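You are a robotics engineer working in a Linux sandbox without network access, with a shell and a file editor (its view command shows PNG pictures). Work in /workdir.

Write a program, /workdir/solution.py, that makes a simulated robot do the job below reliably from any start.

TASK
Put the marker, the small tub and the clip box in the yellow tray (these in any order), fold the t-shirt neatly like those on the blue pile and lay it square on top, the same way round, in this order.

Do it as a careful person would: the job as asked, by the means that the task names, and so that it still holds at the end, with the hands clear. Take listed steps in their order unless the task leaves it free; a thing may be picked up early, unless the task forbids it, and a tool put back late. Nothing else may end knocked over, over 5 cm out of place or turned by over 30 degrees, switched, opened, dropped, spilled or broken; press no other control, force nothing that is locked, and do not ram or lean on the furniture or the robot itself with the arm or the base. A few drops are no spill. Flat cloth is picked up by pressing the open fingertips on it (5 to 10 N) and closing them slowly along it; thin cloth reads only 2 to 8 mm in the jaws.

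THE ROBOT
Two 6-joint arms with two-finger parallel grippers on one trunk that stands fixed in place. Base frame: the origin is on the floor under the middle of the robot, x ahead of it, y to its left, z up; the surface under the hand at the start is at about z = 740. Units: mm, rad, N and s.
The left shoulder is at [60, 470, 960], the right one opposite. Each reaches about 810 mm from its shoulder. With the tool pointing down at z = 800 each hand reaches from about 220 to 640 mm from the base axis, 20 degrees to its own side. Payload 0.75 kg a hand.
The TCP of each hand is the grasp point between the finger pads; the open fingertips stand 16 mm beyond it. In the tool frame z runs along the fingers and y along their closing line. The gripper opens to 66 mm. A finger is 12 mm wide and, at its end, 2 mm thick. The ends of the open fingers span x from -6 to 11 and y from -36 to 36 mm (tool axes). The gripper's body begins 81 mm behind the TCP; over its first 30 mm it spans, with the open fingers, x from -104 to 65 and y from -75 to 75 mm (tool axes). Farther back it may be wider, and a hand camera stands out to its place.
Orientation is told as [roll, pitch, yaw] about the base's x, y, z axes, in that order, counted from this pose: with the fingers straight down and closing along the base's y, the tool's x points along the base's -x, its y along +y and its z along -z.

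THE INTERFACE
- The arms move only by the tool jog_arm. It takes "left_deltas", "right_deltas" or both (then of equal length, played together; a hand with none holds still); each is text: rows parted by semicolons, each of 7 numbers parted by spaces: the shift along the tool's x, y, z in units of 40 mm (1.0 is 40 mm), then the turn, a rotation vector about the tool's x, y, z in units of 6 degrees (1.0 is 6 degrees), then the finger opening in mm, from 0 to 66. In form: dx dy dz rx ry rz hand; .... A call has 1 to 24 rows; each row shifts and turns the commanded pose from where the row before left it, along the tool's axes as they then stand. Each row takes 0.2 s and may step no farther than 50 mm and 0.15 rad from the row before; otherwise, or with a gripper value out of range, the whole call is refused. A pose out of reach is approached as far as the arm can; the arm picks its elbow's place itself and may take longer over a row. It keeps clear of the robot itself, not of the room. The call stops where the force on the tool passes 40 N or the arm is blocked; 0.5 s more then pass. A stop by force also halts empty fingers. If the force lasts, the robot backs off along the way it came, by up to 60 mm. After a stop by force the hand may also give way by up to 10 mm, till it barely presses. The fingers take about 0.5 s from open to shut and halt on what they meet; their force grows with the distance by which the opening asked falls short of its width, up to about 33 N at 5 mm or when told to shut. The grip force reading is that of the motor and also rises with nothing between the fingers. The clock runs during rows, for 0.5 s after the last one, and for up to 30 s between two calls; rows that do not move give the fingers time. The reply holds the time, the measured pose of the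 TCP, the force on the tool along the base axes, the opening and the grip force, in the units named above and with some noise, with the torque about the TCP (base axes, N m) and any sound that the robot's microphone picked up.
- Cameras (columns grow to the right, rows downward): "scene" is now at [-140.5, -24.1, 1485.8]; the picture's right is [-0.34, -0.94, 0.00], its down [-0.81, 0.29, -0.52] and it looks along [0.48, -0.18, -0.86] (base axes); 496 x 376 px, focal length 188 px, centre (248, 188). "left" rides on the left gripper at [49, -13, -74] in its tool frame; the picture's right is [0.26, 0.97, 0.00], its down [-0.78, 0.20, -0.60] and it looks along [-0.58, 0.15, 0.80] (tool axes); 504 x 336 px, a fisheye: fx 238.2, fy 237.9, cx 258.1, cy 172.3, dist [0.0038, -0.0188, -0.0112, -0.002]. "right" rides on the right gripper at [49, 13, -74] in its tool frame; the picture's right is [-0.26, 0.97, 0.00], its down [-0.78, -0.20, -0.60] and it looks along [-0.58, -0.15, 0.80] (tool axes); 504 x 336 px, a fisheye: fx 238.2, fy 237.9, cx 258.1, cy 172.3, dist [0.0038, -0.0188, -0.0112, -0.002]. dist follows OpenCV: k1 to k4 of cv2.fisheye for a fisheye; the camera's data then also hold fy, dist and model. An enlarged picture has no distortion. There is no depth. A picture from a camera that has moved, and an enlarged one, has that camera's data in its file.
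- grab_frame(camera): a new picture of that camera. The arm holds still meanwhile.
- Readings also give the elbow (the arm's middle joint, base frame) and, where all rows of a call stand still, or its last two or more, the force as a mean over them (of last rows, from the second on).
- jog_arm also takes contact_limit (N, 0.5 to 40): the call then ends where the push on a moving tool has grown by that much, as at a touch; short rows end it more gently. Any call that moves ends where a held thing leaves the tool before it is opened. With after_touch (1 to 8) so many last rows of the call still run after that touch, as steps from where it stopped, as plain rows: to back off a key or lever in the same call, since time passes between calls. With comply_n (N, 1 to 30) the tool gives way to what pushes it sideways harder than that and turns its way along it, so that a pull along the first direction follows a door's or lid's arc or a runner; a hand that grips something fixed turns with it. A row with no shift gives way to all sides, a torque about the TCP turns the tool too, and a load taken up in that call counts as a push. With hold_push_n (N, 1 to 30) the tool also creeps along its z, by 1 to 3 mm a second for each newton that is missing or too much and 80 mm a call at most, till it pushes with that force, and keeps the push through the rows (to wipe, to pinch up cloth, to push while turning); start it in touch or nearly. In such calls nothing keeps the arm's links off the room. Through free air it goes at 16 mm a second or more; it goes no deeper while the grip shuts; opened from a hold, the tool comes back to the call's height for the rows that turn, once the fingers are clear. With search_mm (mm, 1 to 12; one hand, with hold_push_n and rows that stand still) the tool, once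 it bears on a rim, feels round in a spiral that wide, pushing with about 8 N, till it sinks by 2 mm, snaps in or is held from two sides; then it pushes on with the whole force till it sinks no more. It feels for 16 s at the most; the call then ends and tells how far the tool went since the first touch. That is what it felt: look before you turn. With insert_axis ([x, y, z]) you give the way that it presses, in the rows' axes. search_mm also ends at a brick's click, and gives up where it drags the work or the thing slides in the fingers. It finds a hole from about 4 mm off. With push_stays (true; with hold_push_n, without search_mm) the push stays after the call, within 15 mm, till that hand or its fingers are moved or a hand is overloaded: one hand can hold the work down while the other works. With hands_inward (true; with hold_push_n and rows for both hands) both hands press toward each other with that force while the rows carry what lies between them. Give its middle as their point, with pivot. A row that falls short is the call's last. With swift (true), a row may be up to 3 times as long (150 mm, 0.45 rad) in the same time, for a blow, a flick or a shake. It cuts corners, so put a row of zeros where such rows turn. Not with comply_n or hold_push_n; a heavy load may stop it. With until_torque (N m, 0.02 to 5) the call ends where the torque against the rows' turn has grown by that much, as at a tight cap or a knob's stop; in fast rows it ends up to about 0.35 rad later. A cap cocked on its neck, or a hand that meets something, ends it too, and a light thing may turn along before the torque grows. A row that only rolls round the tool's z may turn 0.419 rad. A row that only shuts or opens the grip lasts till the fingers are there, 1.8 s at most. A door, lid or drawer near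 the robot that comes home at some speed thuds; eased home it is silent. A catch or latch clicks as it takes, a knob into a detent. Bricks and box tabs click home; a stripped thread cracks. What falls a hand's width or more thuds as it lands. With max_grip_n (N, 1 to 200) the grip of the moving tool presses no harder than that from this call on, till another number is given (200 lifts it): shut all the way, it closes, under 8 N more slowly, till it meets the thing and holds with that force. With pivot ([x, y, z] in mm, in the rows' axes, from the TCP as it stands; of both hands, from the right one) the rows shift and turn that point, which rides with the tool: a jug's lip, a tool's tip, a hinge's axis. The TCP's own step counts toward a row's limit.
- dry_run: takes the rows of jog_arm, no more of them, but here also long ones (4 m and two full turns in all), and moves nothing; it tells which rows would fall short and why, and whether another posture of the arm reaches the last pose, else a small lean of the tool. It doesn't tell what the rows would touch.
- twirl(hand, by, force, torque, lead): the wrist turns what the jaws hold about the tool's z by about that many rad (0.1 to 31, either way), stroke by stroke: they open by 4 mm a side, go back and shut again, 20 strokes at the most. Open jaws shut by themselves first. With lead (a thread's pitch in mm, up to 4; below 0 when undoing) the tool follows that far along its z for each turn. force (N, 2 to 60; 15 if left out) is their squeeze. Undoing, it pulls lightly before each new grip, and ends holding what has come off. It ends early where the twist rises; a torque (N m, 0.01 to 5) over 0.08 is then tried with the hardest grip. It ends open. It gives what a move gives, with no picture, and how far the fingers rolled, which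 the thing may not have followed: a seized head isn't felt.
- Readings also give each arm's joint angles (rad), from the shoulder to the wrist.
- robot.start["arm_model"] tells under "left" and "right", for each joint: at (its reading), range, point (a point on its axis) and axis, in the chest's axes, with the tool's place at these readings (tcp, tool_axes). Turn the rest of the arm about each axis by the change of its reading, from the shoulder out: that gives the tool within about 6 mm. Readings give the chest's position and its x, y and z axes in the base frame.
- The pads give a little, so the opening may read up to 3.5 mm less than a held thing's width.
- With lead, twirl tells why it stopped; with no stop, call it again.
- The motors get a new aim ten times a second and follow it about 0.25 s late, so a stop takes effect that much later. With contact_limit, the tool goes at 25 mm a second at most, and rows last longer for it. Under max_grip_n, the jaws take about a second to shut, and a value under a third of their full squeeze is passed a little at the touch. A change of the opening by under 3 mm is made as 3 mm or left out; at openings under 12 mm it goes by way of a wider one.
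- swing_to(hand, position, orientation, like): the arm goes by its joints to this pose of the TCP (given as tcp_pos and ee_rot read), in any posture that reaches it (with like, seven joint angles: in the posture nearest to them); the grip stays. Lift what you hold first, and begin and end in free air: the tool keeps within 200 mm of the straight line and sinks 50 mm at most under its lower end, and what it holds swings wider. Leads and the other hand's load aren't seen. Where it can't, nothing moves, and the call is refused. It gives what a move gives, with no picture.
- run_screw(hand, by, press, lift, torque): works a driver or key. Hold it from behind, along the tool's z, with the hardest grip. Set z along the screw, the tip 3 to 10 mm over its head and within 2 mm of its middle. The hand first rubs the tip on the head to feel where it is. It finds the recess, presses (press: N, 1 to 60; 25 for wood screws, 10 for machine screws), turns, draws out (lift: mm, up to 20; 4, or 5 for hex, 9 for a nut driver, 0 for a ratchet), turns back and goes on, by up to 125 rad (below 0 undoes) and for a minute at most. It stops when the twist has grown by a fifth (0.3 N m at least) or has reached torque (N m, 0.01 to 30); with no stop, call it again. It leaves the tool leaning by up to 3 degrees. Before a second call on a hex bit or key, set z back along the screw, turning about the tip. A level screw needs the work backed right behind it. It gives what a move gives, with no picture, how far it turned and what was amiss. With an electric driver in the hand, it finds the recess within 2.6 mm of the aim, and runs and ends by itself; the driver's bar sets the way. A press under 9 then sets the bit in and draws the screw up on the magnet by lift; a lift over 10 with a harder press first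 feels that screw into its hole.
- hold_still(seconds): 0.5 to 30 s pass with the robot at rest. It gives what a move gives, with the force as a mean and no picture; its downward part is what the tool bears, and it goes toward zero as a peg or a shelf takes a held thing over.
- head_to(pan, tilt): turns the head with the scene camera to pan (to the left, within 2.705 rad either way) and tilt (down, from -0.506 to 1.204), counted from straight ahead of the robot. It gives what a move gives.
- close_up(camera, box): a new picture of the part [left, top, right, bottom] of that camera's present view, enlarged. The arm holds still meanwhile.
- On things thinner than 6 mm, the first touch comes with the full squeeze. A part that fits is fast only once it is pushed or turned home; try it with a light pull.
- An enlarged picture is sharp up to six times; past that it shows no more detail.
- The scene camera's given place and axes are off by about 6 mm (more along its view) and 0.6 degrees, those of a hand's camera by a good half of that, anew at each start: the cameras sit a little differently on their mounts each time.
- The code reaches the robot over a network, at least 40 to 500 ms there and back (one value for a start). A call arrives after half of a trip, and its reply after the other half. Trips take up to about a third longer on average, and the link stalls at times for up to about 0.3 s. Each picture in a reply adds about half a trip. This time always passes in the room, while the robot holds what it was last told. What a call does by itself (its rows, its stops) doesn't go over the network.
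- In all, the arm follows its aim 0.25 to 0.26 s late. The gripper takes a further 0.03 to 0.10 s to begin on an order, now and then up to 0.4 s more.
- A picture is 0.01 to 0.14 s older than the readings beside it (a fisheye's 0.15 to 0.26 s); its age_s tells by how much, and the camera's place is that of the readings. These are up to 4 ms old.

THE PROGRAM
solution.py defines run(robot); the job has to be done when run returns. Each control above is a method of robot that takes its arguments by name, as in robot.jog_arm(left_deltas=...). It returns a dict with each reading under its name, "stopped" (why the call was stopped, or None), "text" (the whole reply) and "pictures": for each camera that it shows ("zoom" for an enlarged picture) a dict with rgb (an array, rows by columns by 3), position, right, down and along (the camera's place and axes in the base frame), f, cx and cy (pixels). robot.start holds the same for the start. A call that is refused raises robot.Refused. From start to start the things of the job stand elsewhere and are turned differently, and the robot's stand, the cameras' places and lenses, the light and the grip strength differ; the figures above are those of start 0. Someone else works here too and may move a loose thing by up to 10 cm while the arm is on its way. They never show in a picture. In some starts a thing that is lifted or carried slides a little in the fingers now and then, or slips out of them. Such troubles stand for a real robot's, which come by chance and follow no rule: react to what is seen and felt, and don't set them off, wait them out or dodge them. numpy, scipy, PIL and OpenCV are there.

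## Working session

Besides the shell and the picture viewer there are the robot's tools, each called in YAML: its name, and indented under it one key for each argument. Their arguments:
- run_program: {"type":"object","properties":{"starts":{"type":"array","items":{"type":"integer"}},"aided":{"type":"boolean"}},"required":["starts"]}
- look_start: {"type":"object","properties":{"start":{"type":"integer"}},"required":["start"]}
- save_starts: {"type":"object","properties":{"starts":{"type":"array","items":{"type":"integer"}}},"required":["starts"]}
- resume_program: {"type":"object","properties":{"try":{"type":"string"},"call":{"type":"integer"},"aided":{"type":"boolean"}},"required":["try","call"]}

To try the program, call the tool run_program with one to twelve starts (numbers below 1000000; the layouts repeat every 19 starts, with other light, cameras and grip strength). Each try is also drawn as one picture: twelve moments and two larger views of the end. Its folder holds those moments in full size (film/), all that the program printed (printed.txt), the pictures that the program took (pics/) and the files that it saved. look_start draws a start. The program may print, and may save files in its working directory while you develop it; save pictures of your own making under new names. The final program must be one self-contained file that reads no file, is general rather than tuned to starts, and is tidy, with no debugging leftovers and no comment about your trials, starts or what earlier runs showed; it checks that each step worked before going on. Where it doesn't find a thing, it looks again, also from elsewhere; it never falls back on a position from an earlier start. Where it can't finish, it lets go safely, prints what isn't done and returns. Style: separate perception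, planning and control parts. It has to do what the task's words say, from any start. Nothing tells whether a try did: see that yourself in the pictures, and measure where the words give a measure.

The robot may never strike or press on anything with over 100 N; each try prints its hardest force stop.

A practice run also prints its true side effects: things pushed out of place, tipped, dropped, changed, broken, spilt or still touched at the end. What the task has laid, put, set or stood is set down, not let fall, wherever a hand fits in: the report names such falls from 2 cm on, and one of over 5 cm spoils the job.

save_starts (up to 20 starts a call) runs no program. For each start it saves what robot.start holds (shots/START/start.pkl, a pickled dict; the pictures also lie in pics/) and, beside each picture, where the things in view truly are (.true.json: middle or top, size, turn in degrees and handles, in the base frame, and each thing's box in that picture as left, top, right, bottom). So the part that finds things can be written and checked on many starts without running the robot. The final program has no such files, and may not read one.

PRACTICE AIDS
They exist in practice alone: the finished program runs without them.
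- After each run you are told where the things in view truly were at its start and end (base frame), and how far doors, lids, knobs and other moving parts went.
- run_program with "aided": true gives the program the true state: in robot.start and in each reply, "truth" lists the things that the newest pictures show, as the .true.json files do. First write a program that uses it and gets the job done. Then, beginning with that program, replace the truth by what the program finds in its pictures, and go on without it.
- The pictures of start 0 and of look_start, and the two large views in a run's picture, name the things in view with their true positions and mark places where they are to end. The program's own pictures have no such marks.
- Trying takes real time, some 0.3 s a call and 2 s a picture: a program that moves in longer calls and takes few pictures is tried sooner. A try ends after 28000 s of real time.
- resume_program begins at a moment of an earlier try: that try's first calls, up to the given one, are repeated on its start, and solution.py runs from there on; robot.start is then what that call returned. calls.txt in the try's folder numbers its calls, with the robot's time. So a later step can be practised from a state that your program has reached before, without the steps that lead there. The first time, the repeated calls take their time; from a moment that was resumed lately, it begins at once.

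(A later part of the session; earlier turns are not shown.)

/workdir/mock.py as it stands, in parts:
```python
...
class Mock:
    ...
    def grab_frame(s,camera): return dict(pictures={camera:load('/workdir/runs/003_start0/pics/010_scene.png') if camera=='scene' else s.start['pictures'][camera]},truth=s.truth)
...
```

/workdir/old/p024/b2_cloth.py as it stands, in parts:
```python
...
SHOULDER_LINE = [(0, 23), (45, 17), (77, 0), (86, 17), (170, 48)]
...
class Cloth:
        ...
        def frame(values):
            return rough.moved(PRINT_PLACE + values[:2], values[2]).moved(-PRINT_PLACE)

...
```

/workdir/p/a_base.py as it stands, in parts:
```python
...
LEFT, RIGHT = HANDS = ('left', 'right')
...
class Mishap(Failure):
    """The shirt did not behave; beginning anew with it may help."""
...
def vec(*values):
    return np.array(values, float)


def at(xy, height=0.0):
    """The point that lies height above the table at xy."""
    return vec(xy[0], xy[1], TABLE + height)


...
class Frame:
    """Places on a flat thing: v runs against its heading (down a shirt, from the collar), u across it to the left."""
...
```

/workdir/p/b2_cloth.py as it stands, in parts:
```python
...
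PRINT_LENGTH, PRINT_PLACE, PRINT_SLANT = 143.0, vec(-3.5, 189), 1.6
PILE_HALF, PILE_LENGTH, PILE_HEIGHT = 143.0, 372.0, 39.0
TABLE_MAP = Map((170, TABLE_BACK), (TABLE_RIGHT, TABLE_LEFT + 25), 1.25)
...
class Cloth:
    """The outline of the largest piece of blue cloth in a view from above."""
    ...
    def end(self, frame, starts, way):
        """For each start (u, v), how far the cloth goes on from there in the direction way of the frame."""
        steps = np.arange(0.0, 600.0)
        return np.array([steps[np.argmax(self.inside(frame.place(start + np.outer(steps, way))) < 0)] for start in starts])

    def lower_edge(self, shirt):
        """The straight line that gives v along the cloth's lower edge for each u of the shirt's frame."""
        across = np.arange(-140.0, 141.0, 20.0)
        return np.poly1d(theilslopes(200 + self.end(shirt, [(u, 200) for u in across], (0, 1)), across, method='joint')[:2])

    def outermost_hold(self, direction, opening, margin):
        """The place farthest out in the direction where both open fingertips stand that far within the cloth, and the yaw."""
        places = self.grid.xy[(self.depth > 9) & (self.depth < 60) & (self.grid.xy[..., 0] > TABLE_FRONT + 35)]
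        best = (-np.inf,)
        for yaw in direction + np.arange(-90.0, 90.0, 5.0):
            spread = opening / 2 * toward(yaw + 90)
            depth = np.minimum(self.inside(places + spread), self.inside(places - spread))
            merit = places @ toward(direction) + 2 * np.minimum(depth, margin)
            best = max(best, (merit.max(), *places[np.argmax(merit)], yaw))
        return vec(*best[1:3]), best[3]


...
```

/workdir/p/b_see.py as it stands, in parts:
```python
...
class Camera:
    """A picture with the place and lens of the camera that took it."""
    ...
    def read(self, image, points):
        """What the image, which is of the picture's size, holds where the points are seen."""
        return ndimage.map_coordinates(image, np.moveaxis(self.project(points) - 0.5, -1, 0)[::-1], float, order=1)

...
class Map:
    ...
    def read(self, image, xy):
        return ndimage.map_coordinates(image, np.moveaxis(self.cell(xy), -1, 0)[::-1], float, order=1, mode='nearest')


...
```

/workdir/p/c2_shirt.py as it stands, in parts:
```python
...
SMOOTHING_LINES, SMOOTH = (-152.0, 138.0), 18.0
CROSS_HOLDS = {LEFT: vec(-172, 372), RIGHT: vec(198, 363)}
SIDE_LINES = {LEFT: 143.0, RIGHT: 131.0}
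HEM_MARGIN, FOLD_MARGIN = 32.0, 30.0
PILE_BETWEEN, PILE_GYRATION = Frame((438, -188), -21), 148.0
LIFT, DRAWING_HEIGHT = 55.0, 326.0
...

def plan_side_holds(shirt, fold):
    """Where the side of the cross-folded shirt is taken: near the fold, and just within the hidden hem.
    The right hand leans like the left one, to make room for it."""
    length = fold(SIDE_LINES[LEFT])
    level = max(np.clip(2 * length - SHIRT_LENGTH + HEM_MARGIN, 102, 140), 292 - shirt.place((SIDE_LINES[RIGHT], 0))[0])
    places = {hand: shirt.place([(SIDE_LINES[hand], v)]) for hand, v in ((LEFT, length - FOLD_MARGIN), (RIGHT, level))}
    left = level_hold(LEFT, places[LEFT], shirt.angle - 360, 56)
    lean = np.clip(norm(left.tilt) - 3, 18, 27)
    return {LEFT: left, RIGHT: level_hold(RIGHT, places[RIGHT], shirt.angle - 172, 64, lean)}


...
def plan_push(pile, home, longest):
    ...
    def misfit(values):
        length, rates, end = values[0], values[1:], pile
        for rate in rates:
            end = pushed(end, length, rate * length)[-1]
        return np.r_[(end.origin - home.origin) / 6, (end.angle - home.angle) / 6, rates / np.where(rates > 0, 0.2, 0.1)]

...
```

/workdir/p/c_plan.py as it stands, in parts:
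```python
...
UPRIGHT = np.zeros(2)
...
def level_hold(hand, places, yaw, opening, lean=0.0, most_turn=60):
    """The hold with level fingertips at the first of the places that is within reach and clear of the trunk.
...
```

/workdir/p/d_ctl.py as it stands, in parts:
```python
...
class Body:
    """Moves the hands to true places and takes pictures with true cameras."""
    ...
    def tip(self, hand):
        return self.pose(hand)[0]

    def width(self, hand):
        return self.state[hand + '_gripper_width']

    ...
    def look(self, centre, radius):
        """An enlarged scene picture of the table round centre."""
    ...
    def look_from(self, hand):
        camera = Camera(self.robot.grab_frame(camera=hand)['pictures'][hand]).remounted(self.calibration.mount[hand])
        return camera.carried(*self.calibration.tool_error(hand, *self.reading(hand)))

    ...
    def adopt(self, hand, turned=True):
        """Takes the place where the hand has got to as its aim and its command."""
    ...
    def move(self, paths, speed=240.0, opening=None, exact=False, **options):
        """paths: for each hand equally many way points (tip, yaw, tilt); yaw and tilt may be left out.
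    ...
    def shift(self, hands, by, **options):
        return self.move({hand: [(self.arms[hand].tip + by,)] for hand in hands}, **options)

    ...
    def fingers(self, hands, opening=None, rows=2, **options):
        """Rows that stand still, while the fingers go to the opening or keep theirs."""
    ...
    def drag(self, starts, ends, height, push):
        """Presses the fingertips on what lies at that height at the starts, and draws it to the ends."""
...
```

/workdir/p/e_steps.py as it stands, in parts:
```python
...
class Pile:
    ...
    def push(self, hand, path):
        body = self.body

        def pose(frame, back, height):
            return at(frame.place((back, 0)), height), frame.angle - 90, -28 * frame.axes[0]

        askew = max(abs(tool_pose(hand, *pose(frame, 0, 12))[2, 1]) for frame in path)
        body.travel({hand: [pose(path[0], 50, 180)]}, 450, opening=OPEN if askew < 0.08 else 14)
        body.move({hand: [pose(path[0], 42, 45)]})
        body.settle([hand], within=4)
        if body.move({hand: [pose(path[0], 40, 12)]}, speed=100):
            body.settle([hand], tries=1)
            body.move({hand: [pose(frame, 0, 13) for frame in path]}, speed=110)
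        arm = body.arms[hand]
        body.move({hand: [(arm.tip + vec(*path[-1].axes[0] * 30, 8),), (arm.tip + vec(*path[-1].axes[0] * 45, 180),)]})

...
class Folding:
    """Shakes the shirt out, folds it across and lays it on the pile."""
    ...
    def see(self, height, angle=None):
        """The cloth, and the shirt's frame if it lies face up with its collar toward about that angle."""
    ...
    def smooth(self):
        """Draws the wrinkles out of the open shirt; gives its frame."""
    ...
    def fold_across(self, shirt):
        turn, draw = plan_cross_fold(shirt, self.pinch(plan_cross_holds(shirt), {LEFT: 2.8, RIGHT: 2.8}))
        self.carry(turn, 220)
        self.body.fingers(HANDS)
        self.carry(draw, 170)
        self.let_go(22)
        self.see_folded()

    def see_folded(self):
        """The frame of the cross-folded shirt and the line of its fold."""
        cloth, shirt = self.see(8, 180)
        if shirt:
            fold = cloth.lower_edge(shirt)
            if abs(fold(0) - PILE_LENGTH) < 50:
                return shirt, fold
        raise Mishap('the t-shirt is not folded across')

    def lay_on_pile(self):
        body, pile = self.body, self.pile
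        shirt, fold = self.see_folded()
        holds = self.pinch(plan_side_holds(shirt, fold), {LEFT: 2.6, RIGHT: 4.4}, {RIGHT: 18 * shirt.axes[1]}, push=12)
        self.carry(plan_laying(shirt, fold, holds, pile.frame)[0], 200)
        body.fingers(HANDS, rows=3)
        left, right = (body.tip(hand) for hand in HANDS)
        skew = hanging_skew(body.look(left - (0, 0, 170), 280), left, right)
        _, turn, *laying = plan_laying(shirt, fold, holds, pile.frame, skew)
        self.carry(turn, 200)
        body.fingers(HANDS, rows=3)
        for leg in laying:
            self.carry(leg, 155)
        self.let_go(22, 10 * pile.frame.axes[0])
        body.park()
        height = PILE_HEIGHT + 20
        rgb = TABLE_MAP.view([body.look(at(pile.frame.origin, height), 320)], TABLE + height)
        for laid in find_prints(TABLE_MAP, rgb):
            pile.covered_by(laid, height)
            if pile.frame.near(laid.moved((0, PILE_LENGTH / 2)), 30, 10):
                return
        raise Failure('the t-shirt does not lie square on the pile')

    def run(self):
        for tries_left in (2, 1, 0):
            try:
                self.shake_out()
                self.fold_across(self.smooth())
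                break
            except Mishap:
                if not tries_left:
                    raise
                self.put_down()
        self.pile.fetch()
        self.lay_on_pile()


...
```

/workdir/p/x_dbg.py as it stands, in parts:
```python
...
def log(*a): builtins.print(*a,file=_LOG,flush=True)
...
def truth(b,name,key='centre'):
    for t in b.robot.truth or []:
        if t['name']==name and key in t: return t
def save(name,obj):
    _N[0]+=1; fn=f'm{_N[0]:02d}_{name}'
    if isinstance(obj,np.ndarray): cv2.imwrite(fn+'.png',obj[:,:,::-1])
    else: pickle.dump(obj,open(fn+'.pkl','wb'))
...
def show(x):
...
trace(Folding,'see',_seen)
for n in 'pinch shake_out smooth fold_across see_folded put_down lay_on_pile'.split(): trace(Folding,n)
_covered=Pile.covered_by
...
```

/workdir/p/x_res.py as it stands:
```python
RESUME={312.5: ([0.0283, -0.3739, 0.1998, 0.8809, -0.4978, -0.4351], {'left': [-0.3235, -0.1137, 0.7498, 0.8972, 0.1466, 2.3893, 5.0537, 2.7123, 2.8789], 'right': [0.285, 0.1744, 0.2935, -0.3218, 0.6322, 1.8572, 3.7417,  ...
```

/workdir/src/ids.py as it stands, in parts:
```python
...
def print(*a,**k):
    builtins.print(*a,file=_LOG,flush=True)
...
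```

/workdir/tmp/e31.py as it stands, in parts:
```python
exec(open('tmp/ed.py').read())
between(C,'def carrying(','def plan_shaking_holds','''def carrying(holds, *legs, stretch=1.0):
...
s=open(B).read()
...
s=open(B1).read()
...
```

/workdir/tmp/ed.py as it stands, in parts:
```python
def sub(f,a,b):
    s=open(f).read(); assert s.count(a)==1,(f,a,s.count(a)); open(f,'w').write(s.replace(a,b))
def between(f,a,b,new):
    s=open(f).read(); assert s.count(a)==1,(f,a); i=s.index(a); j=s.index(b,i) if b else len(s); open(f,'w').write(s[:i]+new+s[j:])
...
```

View /workdir/tmp/a.png

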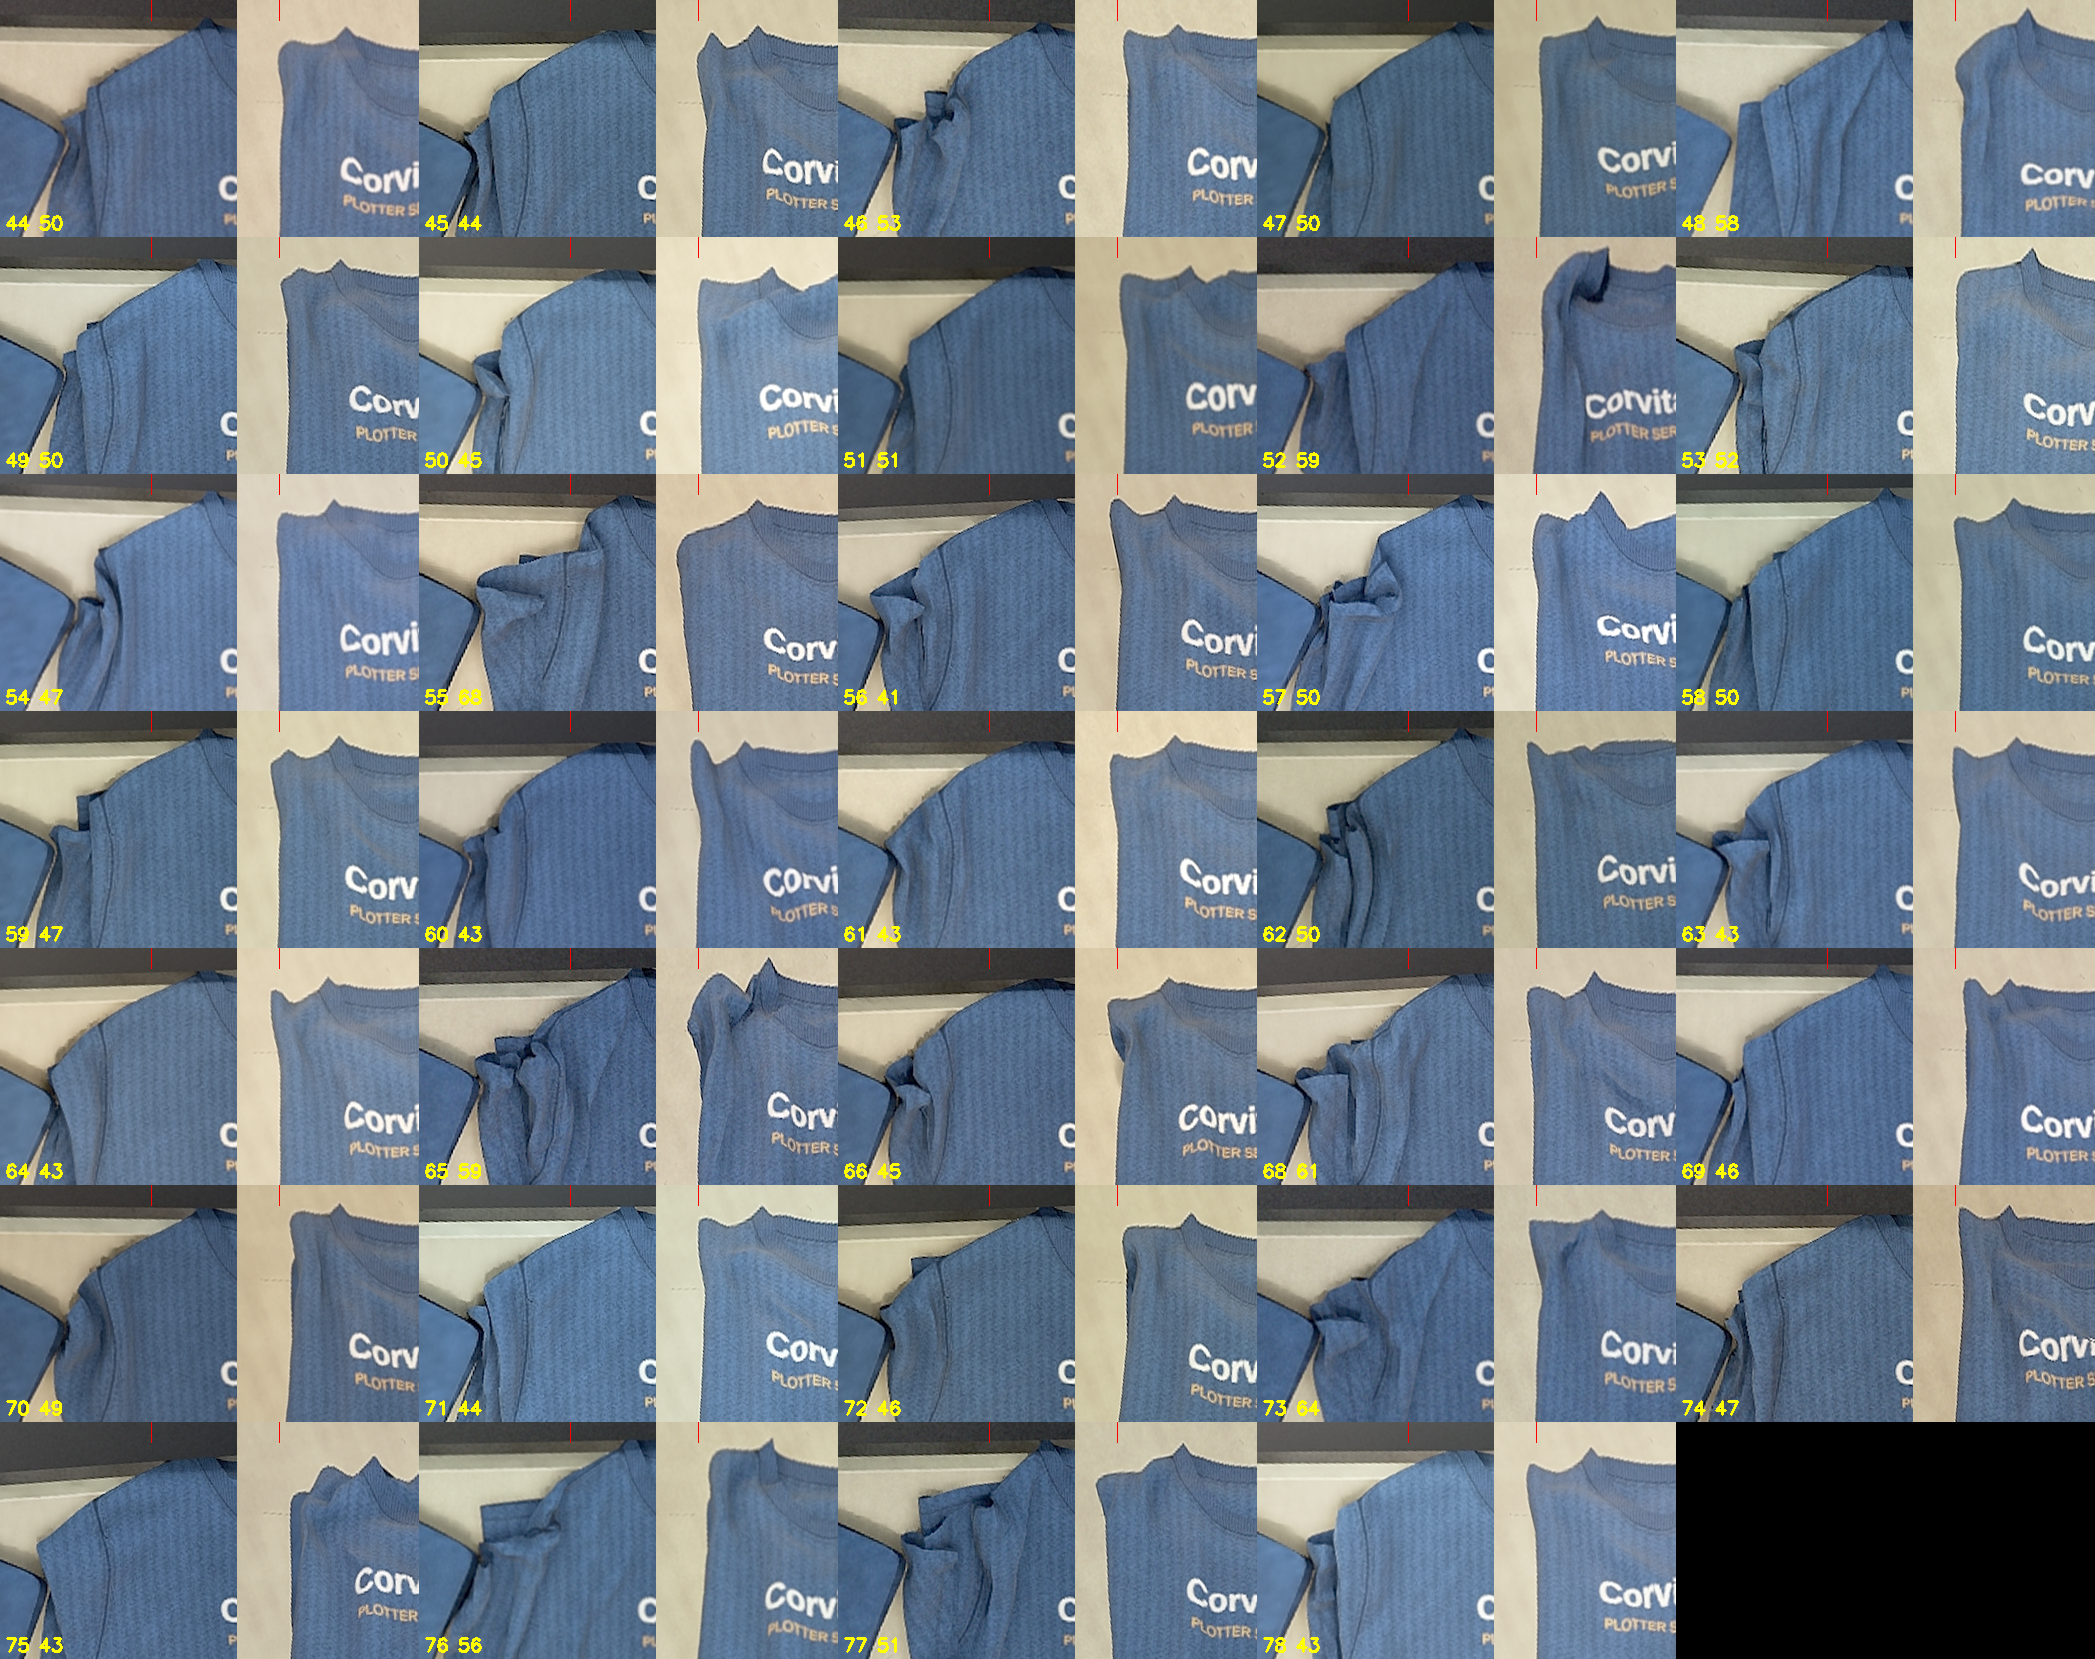

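```bash
cd /workdir && cat > tmp/e32.py <<'E'
exec(open('tmp/ed.py').read())
sub(C,"CROSS_HOLDS = {LEFT: vec(-172, 372), RIGHT: vec(198, 363)}","CROSS_HOLDS = {LEFT: vec(-172, 381), RIGHT: vec(198, 360)}")
sub(C,"HEM_MARGIN, FOLD_MARGIN = 32.0, 30.0","HEM_MARGIN, FOLD_MARGIN = 20.0, 28.0")
sub(C,"Frame((438, -188), -21), 148.0","Frame((438, -188), -21), 128.0")
sub(C,"HEM_MARGIN, 102, 140)","HEM_MARGIN, 94, 140)")
sub(C,"(end.origin - home.origin) / 6, (end.angle - home.angle) / 6,","(end.origin - home.origin) / 8, (end.angle - home.angle) / 5,")
sub(C,'''def plan_side_holds(''','''def plan_unpleating(shirt, droop):
    """The left hand keeps the chest in place while the right one draws the drooping shoulder outward."""
    starts = {hand: level_hold(hand, shirt.place([place]), yaw, 36)
              for hand, place, yaw in ((LEFT, (-10, 170), -30), (RIGHT, (184, 122), 60))}
    way = min(12 + 2.2 * droop, 55) * vec(0.95, -0.3) @ shirt.axes
    return starts, {**starts, RIGHT: replace(starts[RIGHT], xy=starts[RIGHT].xy + way)}


def plan_side_holds(''')
sub(B,'''    def outermost_hold(''','''    def shoulder_droop(self, shirt):
        """How much lower than on a smooth shirt the outline of the shoulder runs, where the side is to be folded."""
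        return np.mean(150 - self.end(shirt, [(u, 150) for u in SHOULDER_LINE[0]], (0, -1)) - SHOULDER_LINE[1])

    def outermost_hold(''')
sub(B,"PILE_HALF, PILE_LENGTH,","SHOULDER_LINE = np.array([(120, 140, 160), (20, 30, 40)])\nPILE_HALF, PILE_LENGTH,")
between(E,'''        self.let_go(22)
        self.see_folded()''','''    def lay_on_pile''','''        self.let_go(22)

    def see_folded(self):
        """The cloth and the frame of the cross-folded shirt."""
        cloth, shirt = self.see(8, 180)
        if not shirt or abs(cloth.lower_edge(shirt)(0) - PILE_LENGTH) > 50:
            raise Mishap('the t-shirt is not folded across')
        return cloth, shirt

    def unpleat(self):
        """Draws out a pleat in the shoulder that is to be lifted."""
        for _ in range(2):
            cloth, shirt = self.see_folded()
            droop = cloth.shoulder_droop(shirt)
            if droop < 4.5:
                return
            self.body.drag(*plan_unpleating(shirt, droop), 8, 8)

''')
sub(E,'''        shirt, fold = self.see_folded()
''','''        cloth, shirt = self.see_folded()
        fold = cloth.lower_edge(shirt)
''')
sub(E,'''                self.fold_across(self.smooth())
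''','''                self.fold_across(self.smooth())
                self.unpleat()
''')
sub(E,"if body.move({hand: [pose(path[0], 40, 12)]}, speed=100):","if body.move({hand: [pose(path[0], 40, 9)]}, speed=100):")
sub(E,"[pose(frame, 0, 13) for frame in path]","[pose(frame, 0, 7) for frame in path]")
sub(X,"'pinch shake_out smooth fold_across see_folded put_down lay_on_pile'","'pinch shake_out smooth fold_across see_folded unpleat put_down lay_on_pile'")
E
python3 tmp/e32.py
cat > p/x_var.py <<'E'
_carry=Folding.carry
def carry(s,paths,speed,**k):
    _carry(s,paths,speed,**k)
    if speed==155: s.body.look(at(s.pile.frame.place((-40,100)),150),300); save('phang',LOOKS[-1]['cam']['rgb']); save('stage',dict(LOOKS[-1],pile=(s.pile.frame.origin,s.pile.frame.angle),tips={h:s.body.tip(h) for h in HANDS}))
Folding.carry=carry
def hands_shot(b,name):
    for h in HANDS:
        save(name+h,dict(cam=b.look_from(h).__dict__,truth=None,pose=b.pose(h),width=b.width(h)))
        b.look(b.tip(h),150); save(name+h+'z',dict(LOOKS[-1],pose=b.pose(h),width=b.width(h)))
_lg=Folding.let_go
def let_go(s,*a):
    _lg(s,*a); hands_shot(s.body,'lg')
Folding.let_go=let_go
_sd=Cloth.shoulder_droop
def sd(s,sh):
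    o=_sd(s,sh); log('DROOP',round(o,1)); return o
Cloth.shoulder_droop=sd
_le=Cloth.lower_edge
def le(s,sh):
    o=_le(s,sh); log('EDGE',show(o)); return o
Cloth.lower_edge=le
E
python3 mkres.py 031:67:148:0
cat > p/x_try.py <<'E'
_full=run
def run(robot):
    if robot.start['t']<1: return _full(robot)
    body=Body(robot); c=list(RESUME.values())[0]
    body.calibration.scene=np.array(c[0]); body.calibration.arm={h:np.array(v) for h,v in c[1].items()}; body.calibration.mount={h:np.array(v) for h,v in c[2].items()}
    for h in HANDS: body.adopt(h); body.arms[h].opening=40
    body.scene=Camera(robot.grab_frame(camera='scene')['pictures']['scene'])
    def shot(n):
        save(n+'h',body.look_from(RIGHT).rgb); save(n+'z',body.look(body.tip(RIGHT)-(0,0,40),200).rgb)
        log(n,truth(body,'work t-shirt','own_corners'))
    hands_shot(body,'lg'); shot('a')
    body.fingers([RIGHT],66,rows=3); shot('b')
    body.fingers([RIGHT],8,rows=3); shot('c')
    body.fingers([RIGHT],56,rows=3); shot('d')
    body.shift([RIGHT],vec(0,0,60),speed=700); body.shift([RIGHT],vec(0,0,-60),speed=700); shot('e')
    body.move({RIGHT:[(body.arms[RIGHT].tip+(-80,0,0),None,UPRIGHT)]}); shot('f')
    body.move({RIGHT:[(body.arms[RIGHT].tip,70,UPRIGHT)]}); shot('g')
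    body.move({RIGHT:[(body.arms[RIGHT].tip,-50,UPRIGHT)]}); shot('h')
    body.fingers([RIGHT],66,rows=15); shot('i')
E
./mk.sh a_base.py b_see.py b1_things.py b2_cloth.py c_plan.py c1_things.py c2_shirt.py d_ctl.py e_steps.py x_dbg.py x_var.py x_res.py x_try.py; cat mock.py | head -60; timeout 500 python3 mock.py 7 | tail -5
```

```text
031:67:148:0 156.3
import sys,os,pickle,json,runpy,numpy as np,glob,cv2
from scipy.spatial.transform import Rotation as Rot
from viz import load
R0=np.diag([-1.,1,-1])
class Refused(Exception): pass
class Mock:
    Refused=Refused
    def __init__(s,st):
        s.start=pickle.load(open(f'/workdir/shots/{st}/start.pkl','rb')); s.truth=json.load(open(f'/workdir/shots/{st}/pics/000_scene.true.json'))['things']; s.start['truth']=s.truth
        s.p={h:np.array(s.start[h+'_tcp_pos']) for h in('left','right')}; s.R={h:Rot.from_euler('xyz',s.start[h+'_ee_rot']).as_matrix()@R0 for h in s.p}; s.w={h:66 for h in s.p}; s.t=0; s.held=0; s.stage='table'
        s.z=[load(f) for f in sorted(glob.glob('/workdir/runs/008_start0/pics/*zoom.png'))]; s.k=0; s.j6={h:None for h in s.p}
    def rep(s):
        r=dict(s.start,stopped=None,t=s.t,pictures={},text='')
        for h in s.p: r.update({h+'_tcp_pos':list(s.p[h]),h+'_ee_rot':list(Rot.from_matrix(s.R[h]@R0).as_euler('xyz')),h+'_gripper_width':max(s.w[h],s.held),h+'_finger_force':33 if s.w[h]<4 else 0})
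        return r
    def jog_arm(s,swift=False,**k):
        for h in s.p:
            if h+'_deltas' not in k: continue
            rows=np.array([[float(x) for x in r.split()] for r in k[h+'_deltas'].split(';')]); assert len(rows)<=24
            worst=(0,); bad=None
            for r in rows:
                m=3 if swift else 1
                assert np.linalg.norm(r[:3])*40<=50*m and np.linalg.norm(r[3:6])*np.radians(6)<=.15*m and 0<=r[6]<=66,r
                s.p[h]=s.p[h]+s.R[h]@r[:3]*40; s.R[h]=s.R[h]@Rot.from_rotvec(r[3:6]*np.radians(6)).as_matrix(); s.w[h]=r[6]
                d=np.linalg.norm(s.p[h]-200*s.R[h][:,2]-[60,470 if h=='left' else -470,960])
                sh=np.array([60,470 if h=='left' else -470,960.]); J=G['joint_axes'](h,s.p[h],s.R[h]); a5=J[4][0]
                j6=np.degrees(np.arctan2(np.cross(a5,s.R[h][:,1])@s.R[h][:,2],a5@s.R[h][:,1]))
                if s.j6[h] is not None: j6=s.j6[h]+(j6-s.j6[h]+180)%360-180
                s.j6[h]=j6; j5=np.degrees(np.arccos(np.clip(J[3][0]@s.R[h][:,2],-1,1))); j4=np.degrees(np.arccos(np.clip(a5@J[1][0],-1,1)))
                if abs(j6)>168 or j5<12 or j5>124 or j4>100: bad=(round(j4),round(j5),round(j6),s.p[h].round().tolist())
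                worst=max(worst,(d,tuple(s.p[h].round().tolist())))
            if bad: print('JOINT',h,bad,'t',round(s.t))
            if worst[0]>603: print('REACH',h,worst[1],round(worst[0]),'t',round(s.t))
        s.t+=.2*len(rows)+.7; return s.rep()
    def swing_to(s,hand,position,orientation,like=None): s.j6[hand]=s.j6[hand] if like else None; s.p[hand]=np.array(position); s.R[hand]=Rot.from_euler('xyz',orientation).as_matrix()@R0; return s.rep()
    def head_to(s,**k): return s.rep()
    def hold_still(s,**k): return s.rep()
    def grab_frame(s,camera): return dict(pictures={camera:load('/workdir/runs/003_start0/pics/010_scene.png') if camera=='scene' else s.start['pictures'][camera]},truth=s.truth)
    def close_up(s,camera,box):
        assert 0<=box[0]<box[2]<=496 and 0<=box[1]<box[3]<=376,box
        s.k+=1; z=s.z[(s.k-1)%4] if s.stage=='table' else s.stage[s.k%len(s.stage)]
        return dict(pictures={'zoom':z},truth=s.truth)
os.makedirs('tmp/mock',exist_ok=True); os.chdir('tmp/mock')
for st in sys.argv[1:]:
    g={'__name__':'sol'}; exec(compile(open('/workdir/solution.py').read(),'/workdir/solution.py','exec'),g); g['Calibration'].solve=lambda *a:True
    G=g; m=Mock(int(st)); g['M']=m; g['load']=load; exec(open('/workdir/fake.py').read(),g)
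    g['run'](m); print(st,'ok',round(m.t))
push (F(438,-188;-21.0), F(562,-740;10.0), 82.0) -> F(421,-268;-3.1) contact [143.  62.]
push (F(421,-268;-3.1), F(562,-740;10.0), 1000) -> F(450,-429;23.8) contact [143.  46.]
push (F(450,-429;23.8), F(562,-740;10.0), 1000) -> F(515,-582;21.9) contact [143.  -3.]
push (F(515,-582;21.9), F(562,-740;10.0), 1000) -> F(562,-740;11.4) contact [143. -18.]
7 ok 278
```

```bash
cd /workdir && python3 - <<'E'
g={'__name__':'builtins'}
for f in 'a_base b_see b1_things b2_cloth c_plan c1_things c2_shirt'.split(): exec(open(f'p/{f}.py').read(),g)
globals().update(g)
for fr in (Frame((212,242),180),Frame((204,260),175.7),Frame((219,234),178.8)):
    s,e=plan_unpleating(fr,12)
    print({h:(x.xy.round(),x.yaw,x.tilt.round()) for h,x in s.items()},e[RIGHT].xy.round())
E
grep -E "DROOP|unpleat" tmp/mock/log.txt
```

```text
{'left': (array([382., 252.]), -30, array([ 0., -0.])), 'right': (array([334.,  58.]), 60, array([3., 4.]))} [322.  22.]
{'left': (array([374., 257.]), -30, array([ 0., -0.])), 'right': (array([312.,  67.]), 60, array([2., 4.]))} [298.  32.]
{'left': (array([389., 240.]), -30, array([ 0., -0.])), 'right': (array([337.,  47.]), 60, array([2., 3.]))} [325.  11.]
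## Folding.unpleat () call 162 t 147.89999999999998 real 2
DROOP 2.7
=> unpleat None
```

resume_program:
  try: "031_start67"
  call: 148
  aided: true

```text
start 67: the program ran to its end; ended at 177 s after 32 calls; force stops 0; side effects: none; picture: runs/032_start67/film.png
truly, at the start (base frame, mm): marker middle [663.0, 112.0, 750.0], turned -53.0 degrees; yellow tray top [344.0, 156.0, 744.0], turned -89.0 degrees; small tub middle [493.0, 211.0, 763.0], turned -82.0 degrees; clip box middle [498.0, 63.0, 754.0], turned -114.0 degrees; work t-shirt middle [543.0, -171.0, 757.0], its own corners (two of the hem, then the upper outer ends) [[769.0, -450.0, 742.0], [291.0, -436.0, 742.0], [457.0, 14.0, 743.0], [637.0, -1.0, 741.0]], the middle of its top edge [566.0, -48.0, 776.0], 49% lying open; yellow tray middle [344.0, 156.0, 755.0], turned -89.0 degrees
truly, at the end (base frame, mm): marker middle [766.0, 513.0, 754.0], turned -2.0 degrees; small tub middle [714.0, 443.0, 767.0], turned -18.0 degrees; clip box middle [820.0, 456.0, 758.0], turned -1.0 degrees; work t-shirt middle [446.0, 95.0, 734.0], its own corners (two of the hem, then the upper outer ends) [[281.0, -265.0, 761.0], [595.0, -186.0, 742.0], [734.0, 273.0, 755.0], [228.0, 234.0, 566.0]], the middle of its top edge [413.0, 398.0, 742.0], 78% lying open; yellow tray middle [772.0, 474.0, 755.0], turned 0.0 degrees
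```

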